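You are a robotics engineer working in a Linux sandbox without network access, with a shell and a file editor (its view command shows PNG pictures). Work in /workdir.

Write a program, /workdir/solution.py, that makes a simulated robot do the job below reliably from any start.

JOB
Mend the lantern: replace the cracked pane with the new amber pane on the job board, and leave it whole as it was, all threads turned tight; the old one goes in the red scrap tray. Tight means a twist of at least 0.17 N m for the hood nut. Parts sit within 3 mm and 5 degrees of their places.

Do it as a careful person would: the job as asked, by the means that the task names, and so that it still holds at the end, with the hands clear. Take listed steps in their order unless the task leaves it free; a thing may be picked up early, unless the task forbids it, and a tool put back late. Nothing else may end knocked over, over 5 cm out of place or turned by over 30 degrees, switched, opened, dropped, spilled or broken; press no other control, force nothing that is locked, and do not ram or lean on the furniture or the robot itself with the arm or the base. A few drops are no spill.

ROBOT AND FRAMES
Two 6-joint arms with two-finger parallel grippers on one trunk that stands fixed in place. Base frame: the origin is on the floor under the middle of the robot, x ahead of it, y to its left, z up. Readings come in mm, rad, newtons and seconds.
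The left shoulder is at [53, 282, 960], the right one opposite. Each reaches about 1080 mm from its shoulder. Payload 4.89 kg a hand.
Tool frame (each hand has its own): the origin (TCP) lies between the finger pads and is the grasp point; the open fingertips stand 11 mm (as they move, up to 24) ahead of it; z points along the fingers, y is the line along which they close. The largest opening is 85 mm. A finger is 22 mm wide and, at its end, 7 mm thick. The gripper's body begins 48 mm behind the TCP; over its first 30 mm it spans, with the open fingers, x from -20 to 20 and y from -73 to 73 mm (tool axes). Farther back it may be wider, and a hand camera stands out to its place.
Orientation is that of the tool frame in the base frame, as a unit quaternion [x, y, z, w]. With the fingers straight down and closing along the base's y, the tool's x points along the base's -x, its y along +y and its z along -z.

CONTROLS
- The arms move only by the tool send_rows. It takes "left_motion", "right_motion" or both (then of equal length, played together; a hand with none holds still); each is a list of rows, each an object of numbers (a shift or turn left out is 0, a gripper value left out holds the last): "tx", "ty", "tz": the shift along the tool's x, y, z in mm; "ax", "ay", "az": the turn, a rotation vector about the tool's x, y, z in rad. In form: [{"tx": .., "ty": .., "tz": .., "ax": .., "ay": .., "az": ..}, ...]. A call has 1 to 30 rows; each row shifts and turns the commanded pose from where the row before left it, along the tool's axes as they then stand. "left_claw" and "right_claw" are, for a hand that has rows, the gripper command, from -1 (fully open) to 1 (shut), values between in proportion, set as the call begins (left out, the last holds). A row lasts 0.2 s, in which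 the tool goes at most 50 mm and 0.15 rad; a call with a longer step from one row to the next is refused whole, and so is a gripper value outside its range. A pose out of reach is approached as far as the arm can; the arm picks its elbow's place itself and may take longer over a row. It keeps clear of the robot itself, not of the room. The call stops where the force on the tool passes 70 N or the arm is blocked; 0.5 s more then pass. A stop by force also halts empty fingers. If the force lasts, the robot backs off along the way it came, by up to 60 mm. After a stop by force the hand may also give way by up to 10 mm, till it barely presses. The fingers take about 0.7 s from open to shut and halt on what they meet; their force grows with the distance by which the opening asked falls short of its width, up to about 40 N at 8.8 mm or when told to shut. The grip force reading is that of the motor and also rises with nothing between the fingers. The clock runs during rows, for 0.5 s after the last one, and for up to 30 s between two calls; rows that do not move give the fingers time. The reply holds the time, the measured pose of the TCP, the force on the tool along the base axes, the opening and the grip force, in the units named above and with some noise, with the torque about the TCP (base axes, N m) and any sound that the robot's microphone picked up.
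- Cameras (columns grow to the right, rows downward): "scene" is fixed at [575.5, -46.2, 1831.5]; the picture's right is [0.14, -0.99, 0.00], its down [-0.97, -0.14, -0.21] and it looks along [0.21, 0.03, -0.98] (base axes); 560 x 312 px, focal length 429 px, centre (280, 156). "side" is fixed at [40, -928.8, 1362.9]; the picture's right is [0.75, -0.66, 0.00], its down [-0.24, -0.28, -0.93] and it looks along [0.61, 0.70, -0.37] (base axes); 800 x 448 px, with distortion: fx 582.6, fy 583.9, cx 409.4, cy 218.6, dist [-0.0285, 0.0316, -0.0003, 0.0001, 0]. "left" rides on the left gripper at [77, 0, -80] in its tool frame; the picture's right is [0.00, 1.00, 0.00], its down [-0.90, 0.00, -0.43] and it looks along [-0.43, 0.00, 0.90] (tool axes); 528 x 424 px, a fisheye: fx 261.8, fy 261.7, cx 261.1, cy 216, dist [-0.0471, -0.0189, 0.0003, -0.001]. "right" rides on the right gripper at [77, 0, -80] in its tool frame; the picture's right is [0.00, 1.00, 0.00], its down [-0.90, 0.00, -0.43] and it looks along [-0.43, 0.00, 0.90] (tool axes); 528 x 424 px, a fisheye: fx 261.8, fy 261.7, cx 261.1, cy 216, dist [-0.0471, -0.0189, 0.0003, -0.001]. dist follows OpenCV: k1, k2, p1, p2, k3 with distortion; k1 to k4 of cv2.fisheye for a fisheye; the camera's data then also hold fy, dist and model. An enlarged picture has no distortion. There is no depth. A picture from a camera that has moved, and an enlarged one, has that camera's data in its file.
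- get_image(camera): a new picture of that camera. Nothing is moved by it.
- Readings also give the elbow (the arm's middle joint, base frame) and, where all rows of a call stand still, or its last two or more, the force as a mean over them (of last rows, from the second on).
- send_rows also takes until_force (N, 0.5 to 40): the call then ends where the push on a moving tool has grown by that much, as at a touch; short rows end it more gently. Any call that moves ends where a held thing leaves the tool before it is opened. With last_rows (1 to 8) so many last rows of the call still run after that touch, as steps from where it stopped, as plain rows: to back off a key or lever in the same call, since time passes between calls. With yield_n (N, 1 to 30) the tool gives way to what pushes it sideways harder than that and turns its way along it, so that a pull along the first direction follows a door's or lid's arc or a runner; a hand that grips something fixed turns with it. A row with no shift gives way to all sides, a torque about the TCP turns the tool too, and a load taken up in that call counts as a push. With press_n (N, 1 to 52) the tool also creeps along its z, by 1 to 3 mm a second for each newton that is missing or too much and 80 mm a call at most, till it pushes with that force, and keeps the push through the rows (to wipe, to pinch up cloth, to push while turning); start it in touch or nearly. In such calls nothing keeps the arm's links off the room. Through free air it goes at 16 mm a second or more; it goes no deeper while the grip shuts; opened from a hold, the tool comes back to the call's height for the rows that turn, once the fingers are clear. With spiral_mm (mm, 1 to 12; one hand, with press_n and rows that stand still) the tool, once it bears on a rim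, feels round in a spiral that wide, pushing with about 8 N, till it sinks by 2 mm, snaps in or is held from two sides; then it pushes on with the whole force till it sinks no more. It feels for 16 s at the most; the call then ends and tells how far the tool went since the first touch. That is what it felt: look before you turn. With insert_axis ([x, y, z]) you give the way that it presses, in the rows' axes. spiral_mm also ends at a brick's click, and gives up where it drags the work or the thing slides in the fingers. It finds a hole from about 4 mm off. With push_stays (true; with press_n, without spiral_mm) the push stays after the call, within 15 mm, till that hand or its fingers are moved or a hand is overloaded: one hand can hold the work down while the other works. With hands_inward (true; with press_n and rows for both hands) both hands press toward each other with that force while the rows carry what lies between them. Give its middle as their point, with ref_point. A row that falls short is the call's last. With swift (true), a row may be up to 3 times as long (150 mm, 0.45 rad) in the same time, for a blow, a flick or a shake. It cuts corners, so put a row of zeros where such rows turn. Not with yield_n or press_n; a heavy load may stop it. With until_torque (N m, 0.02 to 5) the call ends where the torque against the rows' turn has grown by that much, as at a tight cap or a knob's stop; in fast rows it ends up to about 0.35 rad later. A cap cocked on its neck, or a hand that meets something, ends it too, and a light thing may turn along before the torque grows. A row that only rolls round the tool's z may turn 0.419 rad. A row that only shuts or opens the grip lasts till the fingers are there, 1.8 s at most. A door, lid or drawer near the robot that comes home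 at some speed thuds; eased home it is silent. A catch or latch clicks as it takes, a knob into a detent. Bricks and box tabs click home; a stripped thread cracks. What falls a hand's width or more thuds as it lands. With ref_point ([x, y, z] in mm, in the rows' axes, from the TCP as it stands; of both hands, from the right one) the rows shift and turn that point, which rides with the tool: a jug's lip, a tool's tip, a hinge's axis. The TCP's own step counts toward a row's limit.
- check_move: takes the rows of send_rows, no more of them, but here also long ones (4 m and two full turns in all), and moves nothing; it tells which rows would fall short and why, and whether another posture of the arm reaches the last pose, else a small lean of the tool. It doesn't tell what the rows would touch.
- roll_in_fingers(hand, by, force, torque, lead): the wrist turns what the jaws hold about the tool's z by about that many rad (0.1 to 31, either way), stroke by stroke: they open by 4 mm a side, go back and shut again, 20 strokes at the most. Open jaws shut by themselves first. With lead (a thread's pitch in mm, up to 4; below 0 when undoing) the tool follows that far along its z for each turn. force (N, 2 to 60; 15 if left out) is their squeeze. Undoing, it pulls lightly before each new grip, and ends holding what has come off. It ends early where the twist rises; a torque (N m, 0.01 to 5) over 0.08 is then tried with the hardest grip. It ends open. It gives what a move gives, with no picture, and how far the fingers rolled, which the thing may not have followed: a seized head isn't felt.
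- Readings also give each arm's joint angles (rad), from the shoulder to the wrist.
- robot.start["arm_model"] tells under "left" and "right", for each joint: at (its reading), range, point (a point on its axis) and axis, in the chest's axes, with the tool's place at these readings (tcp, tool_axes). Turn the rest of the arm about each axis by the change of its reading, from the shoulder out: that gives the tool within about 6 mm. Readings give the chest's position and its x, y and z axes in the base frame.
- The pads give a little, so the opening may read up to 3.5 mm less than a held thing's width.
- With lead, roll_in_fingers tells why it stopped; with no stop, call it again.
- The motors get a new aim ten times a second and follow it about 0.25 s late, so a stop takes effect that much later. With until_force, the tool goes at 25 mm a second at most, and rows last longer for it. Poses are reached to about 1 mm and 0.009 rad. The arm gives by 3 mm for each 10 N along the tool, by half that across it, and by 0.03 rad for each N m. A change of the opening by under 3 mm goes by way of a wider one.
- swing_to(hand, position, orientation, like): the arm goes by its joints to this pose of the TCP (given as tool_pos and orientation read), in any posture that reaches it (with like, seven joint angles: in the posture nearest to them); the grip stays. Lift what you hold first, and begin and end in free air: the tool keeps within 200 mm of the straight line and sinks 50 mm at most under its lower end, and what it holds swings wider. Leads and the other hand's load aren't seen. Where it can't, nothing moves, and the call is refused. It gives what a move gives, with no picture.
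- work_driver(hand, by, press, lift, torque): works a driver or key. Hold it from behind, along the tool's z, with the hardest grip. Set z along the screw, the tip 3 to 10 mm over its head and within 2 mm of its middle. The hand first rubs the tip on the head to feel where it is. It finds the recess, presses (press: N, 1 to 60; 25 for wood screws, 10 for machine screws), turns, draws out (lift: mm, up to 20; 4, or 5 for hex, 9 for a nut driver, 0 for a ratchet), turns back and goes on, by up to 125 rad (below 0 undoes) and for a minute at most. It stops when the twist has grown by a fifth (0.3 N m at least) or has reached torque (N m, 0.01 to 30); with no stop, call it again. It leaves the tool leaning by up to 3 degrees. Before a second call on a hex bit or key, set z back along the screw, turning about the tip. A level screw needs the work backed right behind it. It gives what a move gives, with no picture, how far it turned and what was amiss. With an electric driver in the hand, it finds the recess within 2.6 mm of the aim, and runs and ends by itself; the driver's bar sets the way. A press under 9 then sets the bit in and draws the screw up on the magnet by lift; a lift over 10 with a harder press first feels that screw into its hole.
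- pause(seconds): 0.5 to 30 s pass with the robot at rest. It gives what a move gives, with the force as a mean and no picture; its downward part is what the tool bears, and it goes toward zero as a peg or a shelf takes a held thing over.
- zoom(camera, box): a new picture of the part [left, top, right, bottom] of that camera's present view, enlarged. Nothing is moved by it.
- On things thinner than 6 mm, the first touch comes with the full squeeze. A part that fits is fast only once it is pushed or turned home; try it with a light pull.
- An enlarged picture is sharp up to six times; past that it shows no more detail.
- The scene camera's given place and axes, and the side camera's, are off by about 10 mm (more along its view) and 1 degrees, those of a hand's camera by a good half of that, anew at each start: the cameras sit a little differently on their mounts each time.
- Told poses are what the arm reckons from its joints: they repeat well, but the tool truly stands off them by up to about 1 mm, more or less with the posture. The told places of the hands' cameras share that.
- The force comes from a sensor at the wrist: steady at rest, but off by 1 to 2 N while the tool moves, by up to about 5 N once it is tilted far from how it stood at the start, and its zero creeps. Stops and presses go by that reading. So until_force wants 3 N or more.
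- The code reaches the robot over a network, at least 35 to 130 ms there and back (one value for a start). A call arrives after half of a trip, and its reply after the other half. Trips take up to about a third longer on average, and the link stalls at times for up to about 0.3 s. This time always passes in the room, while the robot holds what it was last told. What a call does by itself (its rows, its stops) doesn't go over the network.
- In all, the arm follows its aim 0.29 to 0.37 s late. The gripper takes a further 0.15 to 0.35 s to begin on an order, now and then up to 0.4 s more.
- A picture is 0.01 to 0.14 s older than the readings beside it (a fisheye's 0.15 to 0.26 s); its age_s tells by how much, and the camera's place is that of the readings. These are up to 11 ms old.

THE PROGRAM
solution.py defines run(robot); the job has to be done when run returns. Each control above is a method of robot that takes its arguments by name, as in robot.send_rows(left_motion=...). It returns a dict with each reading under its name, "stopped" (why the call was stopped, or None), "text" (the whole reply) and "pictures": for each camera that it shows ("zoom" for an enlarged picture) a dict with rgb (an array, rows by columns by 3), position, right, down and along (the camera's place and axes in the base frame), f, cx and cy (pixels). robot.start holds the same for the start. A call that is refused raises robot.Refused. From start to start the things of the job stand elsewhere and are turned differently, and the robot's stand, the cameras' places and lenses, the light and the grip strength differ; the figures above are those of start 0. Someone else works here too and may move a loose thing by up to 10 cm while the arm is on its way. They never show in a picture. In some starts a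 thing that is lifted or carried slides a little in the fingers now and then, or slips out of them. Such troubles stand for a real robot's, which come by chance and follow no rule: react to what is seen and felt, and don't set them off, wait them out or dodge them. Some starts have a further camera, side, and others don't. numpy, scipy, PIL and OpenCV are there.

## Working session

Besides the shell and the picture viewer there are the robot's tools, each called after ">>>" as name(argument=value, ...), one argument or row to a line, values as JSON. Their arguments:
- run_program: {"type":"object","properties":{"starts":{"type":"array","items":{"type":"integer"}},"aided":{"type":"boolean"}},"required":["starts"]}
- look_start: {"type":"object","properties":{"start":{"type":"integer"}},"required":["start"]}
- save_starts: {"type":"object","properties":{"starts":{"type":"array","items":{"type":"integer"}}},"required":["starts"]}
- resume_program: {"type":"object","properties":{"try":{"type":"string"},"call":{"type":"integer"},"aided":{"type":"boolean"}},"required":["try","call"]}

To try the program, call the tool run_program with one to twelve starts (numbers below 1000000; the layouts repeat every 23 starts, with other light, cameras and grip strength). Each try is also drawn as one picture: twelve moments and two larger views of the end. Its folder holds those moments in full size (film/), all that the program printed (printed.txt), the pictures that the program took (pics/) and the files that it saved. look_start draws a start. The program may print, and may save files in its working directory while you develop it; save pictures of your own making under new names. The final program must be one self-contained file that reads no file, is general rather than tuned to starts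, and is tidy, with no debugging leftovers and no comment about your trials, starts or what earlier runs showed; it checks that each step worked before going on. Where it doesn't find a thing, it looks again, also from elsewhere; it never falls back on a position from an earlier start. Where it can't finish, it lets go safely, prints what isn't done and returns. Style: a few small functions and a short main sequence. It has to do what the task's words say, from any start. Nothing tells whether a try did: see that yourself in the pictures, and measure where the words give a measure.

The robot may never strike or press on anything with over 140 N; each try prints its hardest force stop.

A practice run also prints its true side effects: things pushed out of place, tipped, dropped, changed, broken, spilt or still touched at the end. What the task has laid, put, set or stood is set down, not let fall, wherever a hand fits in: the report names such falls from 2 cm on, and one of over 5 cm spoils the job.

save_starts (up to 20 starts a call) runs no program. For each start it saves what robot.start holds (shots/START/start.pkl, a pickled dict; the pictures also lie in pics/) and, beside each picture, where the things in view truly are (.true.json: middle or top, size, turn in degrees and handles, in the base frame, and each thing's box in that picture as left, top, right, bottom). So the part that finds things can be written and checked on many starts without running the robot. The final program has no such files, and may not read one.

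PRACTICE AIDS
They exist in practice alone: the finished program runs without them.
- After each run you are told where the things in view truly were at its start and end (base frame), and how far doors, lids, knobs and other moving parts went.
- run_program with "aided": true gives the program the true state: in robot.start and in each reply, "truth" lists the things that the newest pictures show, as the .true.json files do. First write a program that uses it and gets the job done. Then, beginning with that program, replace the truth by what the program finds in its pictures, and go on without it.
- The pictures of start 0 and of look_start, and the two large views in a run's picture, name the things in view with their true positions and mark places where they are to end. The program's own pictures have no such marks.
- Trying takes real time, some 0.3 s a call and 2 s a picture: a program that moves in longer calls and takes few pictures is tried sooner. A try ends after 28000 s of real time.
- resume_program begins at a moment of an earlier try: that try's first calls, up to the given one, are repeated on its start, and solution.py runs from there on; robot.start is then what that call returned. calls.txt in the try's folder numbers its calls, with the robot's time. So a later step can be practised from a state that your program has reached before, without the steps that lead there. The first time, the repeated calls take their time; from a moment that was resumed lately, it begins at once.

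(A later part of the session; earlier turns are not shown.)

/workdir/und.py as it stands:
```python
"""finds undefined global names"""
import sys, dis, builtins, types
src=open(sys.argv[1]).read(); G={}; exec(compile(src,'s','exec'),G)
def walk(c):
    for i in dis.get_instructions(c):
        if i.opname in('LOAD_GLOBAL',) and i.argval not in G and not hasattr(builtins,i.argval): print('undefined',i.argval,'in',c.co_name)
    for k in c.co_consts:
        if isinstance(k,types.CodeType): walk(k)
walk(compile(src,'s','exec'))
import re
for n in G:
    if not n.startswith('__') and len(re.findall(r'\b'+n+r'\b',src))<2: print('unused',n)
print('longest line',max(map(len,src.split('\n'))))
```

>>> run_program(
  starts=[176,177,178,179,180,181,182,183,184,185,186,187],
)

```text
start 176: the program ran to its end; ended at 856 s after 391 calls; force stops 0; side effects: none; picture: runs/050_start176/film.png
truly, at the start (base frame, mm): amber pane middle [865.0, 150.0, 812.0], turned -90.0 degrees; amber pane middle [825.0, -100.0, 828.0], turned 0.0 degrees; brass keeper middle [825.0, -50.0, 892.0], turned -90.0 degrees; lantern hood middle [825.0, -50.0, 923.0], turned -90.0 degrees; hood nut middle [775.0, 0.0, 908.0], turned -90.0 degrees; hood nut middle [875.0, -100.0, 908.0], turned -90.0 degrees; cracked pane middle [775.0, -50.0, 828.0], turned -90.0 degrees; red scrap tray top [845.0, -340.0, 759.0], turned -90.0 degrees; scrap tray middle [845.0, -340.0, 770.0], turned -90.0 degrees; lantern frame middle [824.0, -50.0, 830.0], turned -90.0 degrees
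truly, at the end (base frame, mm): amber pane middle [776.0, -51.0, 828.0], turned -90.0 degrees; amber pane middle [825.0, -101.0, 828.0], turned 0.0 degrees; amber pane middle [876.0, -51.0, 828.0], turned -90.0 degrees; amber pane middle [826.0, -1.0, 828.0], turned 0.0 degrees; brass keeper middle [826.0, -51.0, 892.0], turned -90.0 degrees; lantern hood middle [826.0, -51.0, 923.0], turned -90.0 degrees; hood nut middle [776.0, -1.0, 908.0], turned -68.0 degrees; hood nut middle [875.0, -101.0, 908.0], turned -1.0 degrees; cracked pane middle [847.0, -365.0, 761.0], turned 180.0 degrees; red scrap tray top [845.0, -340.0, 759.0], turned -90.0 degrees; scrap tray middle [845.0, -340.0, 770.0], turned -90.0 degrees
The near nut is tight at 0.29 N m.
The far nut is tight at 0.26 N m.
The lantern is mended.

start 177: the program ran to its end; ended at 878 s after 399 calls; force stops 0; side effects: none; picture: runs/050_start177/film.png
truly, at the start (base frame, mm): amber pane middle [865.0, 250.0, 812.0], turned -90.0 degrees; amber pane middle [825.0, 0.0, 828.0], turned 0.0 degrees; amber pane middle [825.0, 100.0, 828.0], turned 0.0 degrees; brass keeper middle [825.0, 50.0, 892.0], turned -90.0 degrees; lantern hood middle [825.0, 50.0, 923.0], turned -90.0 degrees; hood nut middle [775.0, 100.0, 908.0], turned -90.0 degrees; hood nut middle [875.0, 0.0, 908.0], turned -90.0 degrees; cracked pane middle [775.0, 50.0, 828.0], turned -90.0 degrees; red scrap tray top [845.0, -240.0, 759.0], turned -90.0 degrees; scrap tray middle [845.0, -240.0, 770.0], turned -90.0 degrees
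truly, at the end (base frame, mm): amber pane middle [774.0, 49.0, 828.0], turned -90.0 degrees; amber pane middle [824.0, -1.0, 828.0], turned 0.0 degrees; amber pane middle [874.0, 49.0, 828.0], turned -90.0 degrees; amber pane middle [824.0, 99.0, 828.0], turned 0.0 degrees; brass keeper middle [825.0, 49.0, 892.0], turned -90.0 degrees; lantern hood middle [825.0, 48.0, 923.0], turned -90.0 degrees; hood nut middle [774.0, 99.0, 908.0], turned -59.0 degrees; hood nut middle [874.0, -1.0, 908.0], turned -9.0 degrees; cracked pane middle [846.0, -265.0, 761.0], turned -180.0 degrees; red scrap tray top [845.0, -240.0, 759.0], turned -90.0 degrees
The near nut is tight at 0.26 N m.
The far nut is tight at 0.28 N m.
The lantern is mended.

start 178: the program ran to its end; ended at 873 s after 408 calls; force stops 0; side effects: none; picture: runs/050_start178/film.png
truly, at the start (base frame, mm): amber pane middle [865.0, 300.0, 812.0], turned -90.0 degrees; amber pane middle [825.0, 50.0, 828.0], turned 0.0 degrees; amber pane middle [825.0, 150.0, 828.0], turned 0.0 degrees; brass keeper middle [825.0, 100.0, 892.0], turned -90.0 degrees; lantern hood middle [825.0, 100.0, 923.0], turned -90.0 degrees; hood nut middle [775.0, 150.0, 908.0], turned -90.0 degrees; hood nut middle [875.0, 50.0, 908.0], turned -90.0 degrees; cracked pane middle [775.0, 100.0, 828.0], turned -90.0 degrees; red scrap tray top [845.0, -190.0, 759.0], turned -90.0 degrees
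truly, at the end (base frame, mm): amber pane middle [775.0, 101.0, 828.0], turned -90.0 degrees; amber pane middle [824.0, 51.0, 828.0], turned 0.0 degrees; amber pane middle [875.0, 100.0, 828.0], turned -90.0 degrees; amber pane middle [825.0, 151.0, 828.0], turned 0.0 degrees; brass keeper middle [825.0, 101.0, 892.0], turned -90.0 degrees; lantern hood middle [826.0, 100.0, 923.0], turned -90.0 degrees; hood nut middle [775.0, 151.0, 908.0], turned -71.0 degrees; hood nut middle [874.0, 50.0, 908.0], turned 14.0 degrees; cracked pane middle [844.0, -215.0, 761.0], turned 180.0 degrees; red scrap tray top [845.0, -190.0, 759.0], turned -90.0 degrees
the keeper slipped out of the fingers
The near nut is tight at 0.27 N m.
The far nut is tight at 0.25 N m.
The lantern is mended.

start 179: the program ran to its end; ended at 853 s after 387 calls; force stops 0; side effects: none; picture: runs/050_start179/film.png
truly, at the start (base frame, mm): amber pane middle [865.0, 150.0, 812.0], turned -90.0 degrees; amber pane middle [825.0, -100.0, 828.0], turned 0.0 degrees; amber pane middle [825.0, 0.0, 828.0], turned 0.0 degrees; brass keeper middle [825.0, -50.0, 892.0], turned -90.0 degrees; lantern hood middle [825.0, -50.0, 923.0], turned -90.0 degrees; hood nut middle [775.0, 0.0, 908.0], turned -90.0 degrees; hood nut middle [875.0, -100.0, 908.0], turned -90.0 degrees; cracked pane middle [775.0, -50.0, 828.0], turned -90.0 degrees; red scrap tray top [845.0, -340.0, 759.0], turned -90.0 degrees
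truly, at the end (base frame, mm): amber pane middle [776.0, -51.0, 828.0], turned -90.0 degrees; amber pane middle [825.0, -101.0, 828.0], turned 0.0 degrees; amber pane middle [876.0, -51.0, 828.0], turned -90.0 degrees; amber pane middle [825.0, -1.0, 828.0], turned 0.0 degrees; brass keeper middle [825.0, -51.0, 892.0], turned -90.0 degrees; lantern hood middle [826.0, -51.0, 923.0], turned -90.0 degrees; hood nut middle [776.0, 0.0, 908.0], turned -51.0 degrees; hood nut middle [875.0, -101.0, 908.0], turned 6.0 degrees; cracked pane middle [846.0, -365.0, 761.0], turned 180.0 degrees; red scrap tray top [845.0, -341.0, 759.0], turned -90.0 degrees; scrap tray middle [845.0, -341.0, 770.0], turned -90.0 degrees
The near nut is tight at 0.25 N m.
The far nut is tight at 0.26 N m.
The lantern is mended.

start 180: the program ran to its end; ended at 853 s after 383 calls; force stops 0; side effects: none; picture: runs/050_start180/film.png
truly, at the start (base frame, mm): amber pane middle [865.0, 200.0, 812.0], turned -90.0 degrees; amber pane middle [825.0, -50.0, 828.0], turned 0.0 degrees; amber pane middle [825.0, 50.0, 828.0], turned 0.0 degrees; brass keeper middle [825.0, 0.0, 892.0], turned -90.0 degrees; lantern hood middle [825.0, 0.0, 923.0], turned -90.0 degrees; hood nut middle [775.0, 50.0, 908.0], turned -90.0 degrees; hood nut middle [875.0, -50.0, 908.0], turned -90.0 degrees; cracked pane middle [775.0, 0.0, 828.0], turned -90.0 degrees; red scrap tray top [845.0, -290.0, 759.0], turned -90.0 degrees; scrap tray middle [845.0, -290.0, 770.0], turned -90.0 degrees
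truly, at the end (base frame, mm): amber pane middle [776.0, -2.0, 828.0], turned -90.0 degrees; amber pane middle [827.0, -52.0, 828.0], turned 0.0 degrees; amber pane middle [877.0, -2.0, 828.0], turned -90.0 degrees; amber pane middle [827.0, 48.0, 828.0], turned 0.0 degrees; brass keeper middle [827.0, -2.0, 892.0], turned -90.0 degrees; lantern hood middle [827.0, -3.0, 923.0], turned -90.0 degrees; hood nut middle [776.0, 47.0, 908.0], turned -65.0 degrees; hood nut middle [877.0, -52.0, 908.0], turned -13.0 degrees; cracked pane middle [844.0, -314.0, 761.0], turned 180.0 degrees; red scrap tray top [845.0, -290.0, 759.0], turned -90.0 degrees; scrap tray middle [845.0, -290.0, 770.0], turned -90.0 degrees
The near nut is tight at 0.25 N m.
The far nut is tight at 0.30 N m.
The lantern is mended.

start 181: the program ran to its end; ended at 888 s after 413 calls; force stops 0; side effects: none; picture: runs/050_start181/film.png
truly, at the start (base frame, mm): amber pane middle [865.0, 300.0, 812.0], turned -90.0 degrees; amber pane middle [825.0, 50.0, 828.0], turned 0.0 degrees; amber pane middle [825.0, 150.0, 828.0], turned 0.0 degrees; brass keeper middle [825.0, 100.0, 892.0], turned -90.0 degrees; lantern hood middle [825.0, 100.0, 923.0], turned -90.0 degrees; hood nut middle [775.0, 150.0, 908.0], turned -90.0 degrees; hood nut middle [875.0, 50.0, 908.0], turned -90.0 degrees; cracked pane middle [775.0, 100.0, 828.0], turned -90.0 degrees; red scrap tray top [845.0, -190.0, 759.0], turned -90.0 degrees
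truly, at the end (base frame, mm): amber pane middle [775.0, 99.0, 828.0], turned -90.0 degrees; amber pane middle [825.0, 49.0, 828.0], turned 0.0 degrees; amber pane middle [875.0, 100.0, 828.0], turned -90.0 degrees; amber pane middle [825.0, 149.0, 828.0], turned 0.0 degrees; brass keeper middle [826.0, 100.0, 892.0], turned -90.0 degrees; lantern hood middle [826.0, 99.0, 923.0], turned -90.0 degrees; hood nut middle [775.0, 149.0, 908.0], turned -71.0 degrees; hood nut middle [875.0, 49.0, 908.0], turned -46.0 degrees; cracked pane middle [846.0, -215.0, 761.0], turned 180.0 degrees; red scrap tray top [845.0, -190.0, 759.0], turned -90.0 degrees
the far nut slipped out of the fingers
The near nut is tight at 0.25 N m.
The far nut is tight at 0.26 N m.
The lantern is mended.

start 182: the program ran to its end; ended at 896 s after 389 calls; force stops 0; side effects: none; picture: runs/050_start182/film.png
truly, at the start (base frame, mm): amber pane middle [865.0, 200.0, 812.0], turned -90.0 degrees; amber pane middle [825.0, -50.0, 828.0], turned 0.0 degrees; amber pane middle [825.0, 50.0, 828.0], turned 0.0 degrees; brass keeper middle [825.0, 0.0, 892.0], turned -90.0 degrees; lantern hood middle [825.0, 0.0, 923.0], turned -90.0 degrees; hood nut middle [775.0, 50.0, 908.0], turned -90.0 degrees; hood nut middle [875.0, -50.0, 908.0], turned -90.0 degrees; cracked pane middle [775.0, 0.0, 828.0], turned -90.0 degrees; red scrap tray top [845.0, -290.0, 759.0], turned -90.0 degrees
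truly, at the end (base frame, mm): amber pane middle [775.0, -1.0, 828.0], turned -90.0 degrees; amber pane middle [824.0, -51.0, 828.0], turned 0.0 degrees; amber pane middle [875.0, -1.0, 828.0], turned -90.0 degrees; amber pane middle [825.0, 49.0, 828.0], turned 0.0 degrees; brass keeper middle [825.0, -1.0, 892.0], turned -90.0 degrees; lantern hood middle [825.0, -2.0, 923.0], turned -90.0 degrees; hood nut middle [775.0, 49.0, 908.0], turned -62.0 degrees; hood nut middle [874.0, -51.0, 908.0], turned 1.0 degrees; cracked pane middle [845.0, -314.0, 761.0], turned 179.0 degrees; red scrap tray top [845.0, -290.0, 759.0], turned -90.0 degrees; scrap tray middle [845.0, -290.0, 770.0], turned -90.0 degrees
The near nut is tight at 0.25 N m.
The far nut is tight at 0.28 N m.
The lantern is mended.

start 183: the program ran to its end; ended at 854 s after 395 calls; force stops 0; side effects: none; picture: runs/050_start183/film.png
truly, at the start (base frame, mm): amber pane middle [865.0, 200.0, 812.0], turned -90.0 degrees; amber pane middle [825.0, -50.0, 828.0], turned 0.0 degrees; amber pane middle [825.0, 50.0, 828.0], turned 0.0 degrees; brass keeper middle [825.0, 0.0, 892.0], turned -90.0 degrees; lantern hood middle [825.0, 0.0, 923.0], turned -90.0 degrees; hood nut middle [775.0, 50.0, 908.0], turned -90.0 degrees; hood nut middle [875.0, -50.0, 908.0], turned -90.0 degrees; cracked pane middle [775.0, 0.0, 828.0], turned -90.0 degrees; red scrap tray top [845.0, -290.0, 759.0], turned -90.0 degrees
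truly, at the end (base frame, mm): amber pane middle [776.0, -2.0, 828.0], turned -90.0 degrees; amber pane middle [825.0, -51.0, 828.0], turned 0.0 degrees; amber pane middle [875.0, -2.0, 828.0], turned -90.0 degrees; amber pane middle [825.0, 49.0, 828.0], turned 0.0 degrees; brass keeper middle [826.0, -1.0, 892.0], turned -90.0 degrees; lantern hood middle [826.0, -1.0, 923.0], turned -90.0 degrees; hood nut middle [776.0, 49.0, 908.0], turned -62.0 degrees; hood nut middle [875.0, -52.0, 908.0], turned 1.0 degrees; cracked pane middle [845.0, -314.0, 761.0], turned 180.0 degrees; red scrap tray top [845.0, -290.0, 759.0], turned -90.0 degrees; scrap tray middle [845.0, -290.0, 770.0], turned -90.0 degrees
The near nut is tight at 0.26 N m.
The far nut is tight at 0.26 N m.
The lantern is mended.

start 184: the program ran to its end; ended at 891 s after 433 calls; force stops 0; side effects: none; picture: runs/050_start184/film.png
truly, at the start (base frame, mm): amber pane middle [865.0, 250.0, 812.0], turned -90.0 degrees; amber pane middle [825.0, 0.0, 828.0], turned 0.0 degrees; amber pane middle [825.0, 100.0, 828.0], turned 0.0 degrees; brass keeper middle [825.0, 50.0, 892.0], turned -90.0 degrees; lantern hood middle [825.0, 50.0, 923.0], turned -90.0 degrees; hood nut middle [775.0, 100.0, 908.0], turned -90.0 degrees; hood nut middle [875.0, 0.0, 908.0], turned -90.0 degrees; cracked pane middle [775.0, 50.0, 828.0], turned -90.0 degrees; red scrap tray top [845.0, -240.0, 759.0], turned -90.0 degrees; scrap tray middle [845.0, -240.0, 770.0], turned -90.0 degrees
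truly, at the end (base frame, mm): amber pane middle [773.0, 50.0, 828.0], turned -90.0 degrees; amber pane middle [823.0, 0.0, 828.0], turned 0.0 degrees; amber pane middle [874.0, 50.0, 828.0], turned -90.0 degrees; amber pane middle [823.0, 100.0, 828.0], turned 0.0 degrees; brass keeper middle [824.0, 49.0, 892.0], turned -90.0 degrees; lantern hood middle [824.0, 49.0, 923.0], turned -90.0 degrees; hood nut middle [773.0, 100.0, 908.0], turned -62.0 degrees; hood nut middle [873.0, 0.0, 908.0], turned -15.0 degrees; cracked pane middle [847.0, -265.0, 761.0], turned 180.0 degrees; red scrap tray top [845.0, -241.0, 759.0], turned -90.0 degrees; scrap tray middle [845.0, -241.0, 770.0], turned -90.0 degrees
the fingers bumped into something at the keeper
The near nut is tight at 0.26 N m.
The far nut is tight at 0.30 N m.
The lantern is mended.

start 185: the program ran to its end; ended at 902 s after 401 calls; force stops 0; side effects: none; picture: runs/050_start185/film.png
truly, at the start (base frame, mm): amber pane middle [865.0, 200.0, 812.0], turned -90.0 degrees; amber pane middle [825.0, -50.0, 828.0], turned 0.0 degrees; amber pane middle [825.0, 50.0, 828.0], turned 0.0 degrees; brass keeper middle [825.0, 0.0, 892.0], turned -90.0 degrees; lantern hood middle [825.0, 0.0, 923.0], turned -90.0 degrees; hood nut middle [775.0, 50.0, 908.0], turned -90.0 degrees; hood nut middle [875.0, -50.0, 908.0], turned -90.0 degrees; cracked pane middle [775.0, 0.0, 828.0], turned -90.0 degrees; red scrap tray top [845.0, -290.0, 759.0], turned -90.0 degrees
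truly, at the end (base frame, mm): amber pane middle [776.0, -1.0, 828.0], turned -90.0 degrees; amber pane middle [825.0, -51.0, 828.0], turned 0.0 degrees; amber pane middle [876.0, -1.0, 828.0], turned -90.0 degrees; amber pane middle [826.0, 49.0, 828.0], turned 0.0 degrees; brass keeper middle [825.0, -2.0, 892.0], turned -90.0 degrees; lantern hood middle [826.0, -1.0, 923.0], turned -90.0 degrees; hood nut middle [776.0, 49.0, 908.0], turned -63.0 degrees; hood nut middle [875.0, -51.0, 908.0], turned -13.0 degrees; cracked pane middle [844.0, -314.0, 761.0], turned 180.0 degrees; red scrap tray top [845.0, -290.0, 759.0], turned -90.0 degrees; scrap tray middle [845.0, -290.0, 770.0], turned -90.0 degrees
the keeper is no longer where it was
The near nut is tight at 0.25 N m.
The far nut is tight at 0.28 N m.
The lantern is mended.

start 186: the program ran to its end; ended at 859 s after 409 calls; force stops 0; side effects: none; picture: runs/050_start186/film.png
truly, at the start (base frame, mm): amber pane middle [865.0, 200.0, 812.0], turned -90.0 degrees; amber pane middle [825.0, -50.0, 828.0], turned 0.0 degrees; amber pane middle [825.0, 50.0, 828.0], turned 0.0 degrees; brass keeper middle [825.0, 0.0, 892.0], turned -90.0 degrees; lantern hood middle [825.0, 0.0, 923.0], turned -90.0 degrees; hood nut middle [775.0, 50.0, 908.0], turned -90.0 degrees; hood nut middle [875.0, -50.0, 908.0], turned -90.0 degrees; cracked pane middle [775.0, 0.0, 828.0], turned -90.0 degrees; red scrap tray top [845.0, -290.0, 759.0], turned -90.0 degrees; scrap tray middle [845.0, -290.0, 770.0], turned -90.0 degrees
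truly, at the end (base frame, mm): amber pane middle [776.0, -2.0, 828.0], turned -90.0 degrees; amber pane middle [826.0, -51.0, 828.0], turned 0.0 degrees; amber pane middle [876.0, -1.0, 828.0], turned -90.0 degrees; amber pane middle [825.0, 49.0, 828.0], turned 0.0 degrees; brass keeper middle [826.0, -1.0, 892.0], turned -90.0 degrees; lantern hood middle [826.0, -1.0, 923.0], turned -90.0 degrees; hood nut middle [776.0, 49.0, 908.0], turned -64.0 degrees; hood nut middle [876.0, -51.0, 908.0], turned 11.0 degrees; cracked pane middle [847.0, -322.0, 761.0], turned -180.0 degrees; red scrap tray top [845.0, -297.0, 759.0], turned -90.0 degrees; scrap tray middle [845.0, -297.0, 770.0], turned -90.0 degrees
The near nut is tight at 0.25 N m.
The far nut is tight at 0.26 N m.
The lantern is mended.

start 187: the program ran to its end; ended at 1006 s after 463 calls; force stops 0; side effects: none; picture: runs/050_start187/film.png
truly, at the start (base frame, mm): amber pane middle [865.0, 250.0, 812.0], turned -90.0 degrees; amber pane middle [825.0, 0.0, 828.0], turned 0.0 degrees; amber pane middle [875.0, 50.0, 828.0], turned -90.0 degrees; amber pane middle [825.0, 100.0, 828.0], turned 0.0 degrees; brass keeper middle [825.0, 50.0, 892.0], turned -90.0 degrees; lantern hood middle [825.0, 50.0, 923.0], turned -90.0 degrees; hood nut middle [775.0, 100.0, 908.0], turned -90.0 degrees; hood nut middle [875.0, 0.0, 908.0], turned -90.0 degrees; cracked pane middle [775.0, 50.0, 828.0], turned -90.0 degrees; red scrap tray top [845.0, -240.0, 759.0], turned -90.0 degrees; scrap tray middle [845.0, -240.0, 770.0], turned -90.0 degrees
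truly, at the end (base frame, mm): amber pane middle [775.0, 47.0, 828.0], turned -89.0 degrees; amber pane middle [825.0, -2.0, 828.0], turned 1.0 degrees; amber pane middle [875.0, 49.0, 828.0], turned -89.0 degrees; amber pane middle [824.0, 98.0, 828.0], turned 1.0 degrees; brass keeper middle [825.0, 48.0, 892.0], turned -89.0 degrees; lantern hood middle [825.0, 49.0, 923.0], turned -89.0 degrees; hood nut middle [774.0, 98.0, 908.0], turned -59.0 degrees; hood nut middle [875.0, -1.0, 908.0], turned -77.0 degrees; cracked pane middle [844.0, -265.0, 761.0], turned 180.0 degrees; red scrap tray top [845.0, -241.0, 759.0], turned -90.0 degrees; scrap tray middle [845.0, -241.0, 770.0], turned -90.0 degrees
the far nut slipped out of the fingers
the keeper slipped out of the fingers
the fingers bumped into something at the keeper
the fingers missed the hood
The near nut is tight at 0.27 N m.
The far nut is tight at 0.28 N m.
The lantern is mended.
```

```bash
cd /workdir && cmp solution.py final_candidate4.py && echo same && wc -l solution.py && python3 und.py solution.py; grep -nE "open\(|truth|pickle|imwrite|start0|/workdir" solution.py; ls runs | tail -14; ls runs/050_start187
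```

```text
same
1226 solution.py
longest line 127
049_start136
049_start138
050_start176
050_start177
050_start178
050_start179
050_start180
050_start181
050_start182
050_start183
050_start184
050_start185
050_start186
050_start187
calls.txt
film
film.png
pics
printed.txt
solution.py
```

```bash
cd /workdir && for d in runs/050_start*; do echo "== $d"; cat $d/printed.txt; done
```

```text
== runs/050_start176
The near nut is tight at 0.29 N m.
The far nut is tight at 0.26 N m.
The lantern is mended.
== runs/050_start177
The near nut is tight at 0.26 N m.
The far nut is tight at 0.28 N m.
The lantern is mended.
== runs/050_start178
the keeper slipped out of the fingers
The near nut is tight at 0.27 N m.
The far nut is tight at 0.25 N m.
The lantern is mended.
== runs/050_start179
The near nut is tight at 0.25 N m.
The far nut is tight at 0.26 N m.
The lantern is mended.
== runs/050_start180
The near nut is tight at 0.25 N m.
The far nut is tight at 0.30 N m.
The lantern is mended.
== runs/050_start181
the far nut slipped out of the fingers
The near nut is tight at 0.25 N m.
The far nut is tight at 0.26 N m.
The lantern is mended.
== runs/050_start182
The near nut is tight at 0.25 N m.
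The far nut is tight at 0.28 N m.
The lantern is mended.
== runs/050_start183
The near nut is tight at 0.26 N m.
The far nut is tight at 0.26 N m.
The lantern is mended.
== runs/050_start184
the fingers bumped into something at the keeper
The near nut is tight at 0.26 N m.
The far nut is tight at 0.30 N m.
The lantern is mended.
== runs/050_start185
the keeper is no longer where it was
The near nut is tight at 0.25 N m.
The far nut is tight at 0.28 N m.
The lantern is mended.
== runs/050_start186
The near nut is tight at 0.25 N m.
The far nut is tight at 0.26 N m.
The lantern is mended.
== runs/050_start187
the far nut slipped out of the fingers
the keeper slipped out of the fingers
the fingers bumped into something at the keeper
the fingers missed the hood
The near nut is tight at 0.27 N m.
The far nut is tight at 0.28 N m.
The lantern is mended.
```

View /workdir/runs/050_start187/film.png

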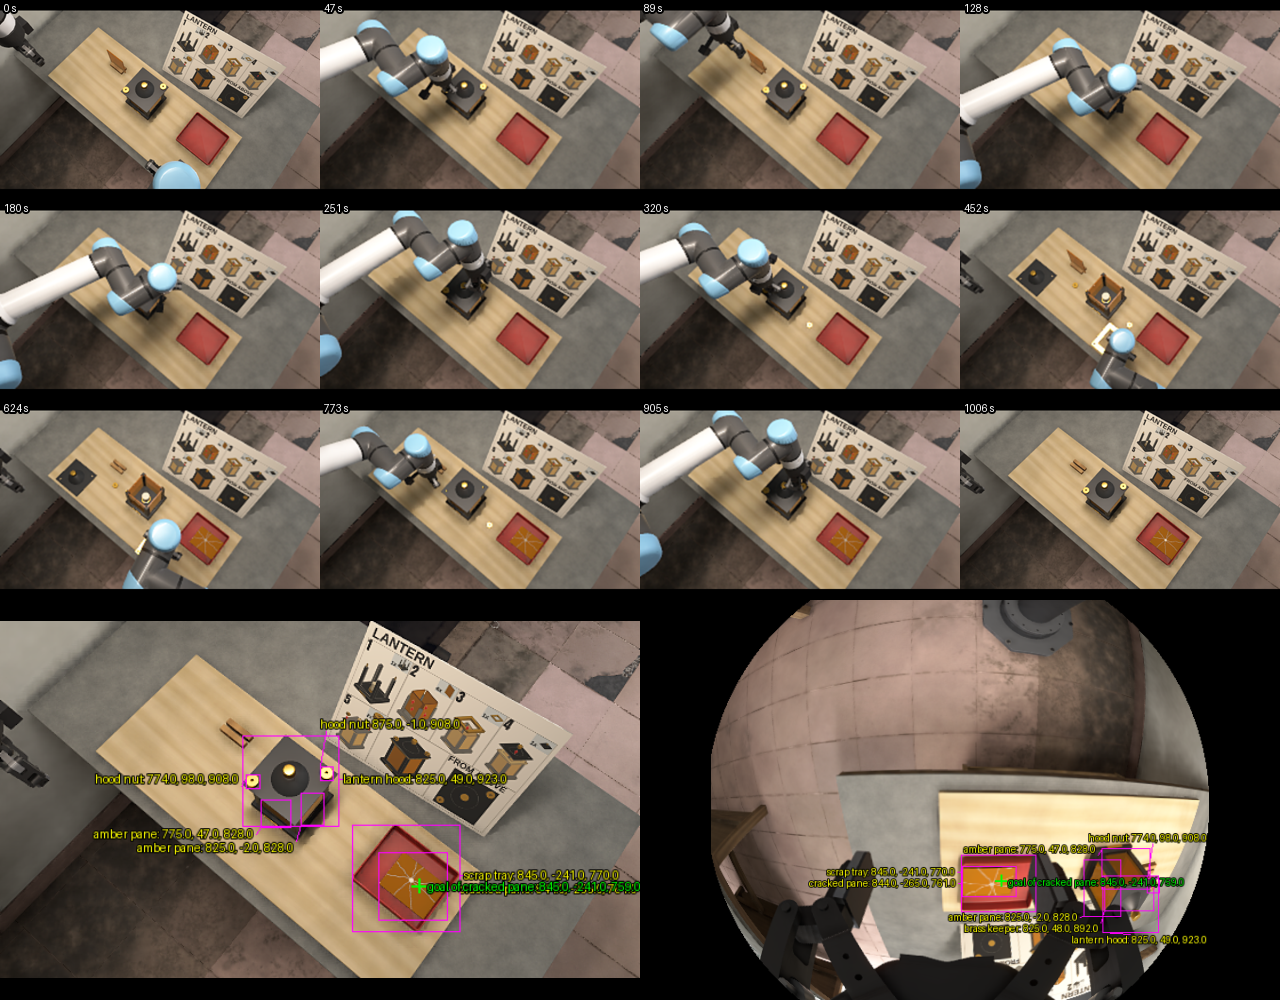

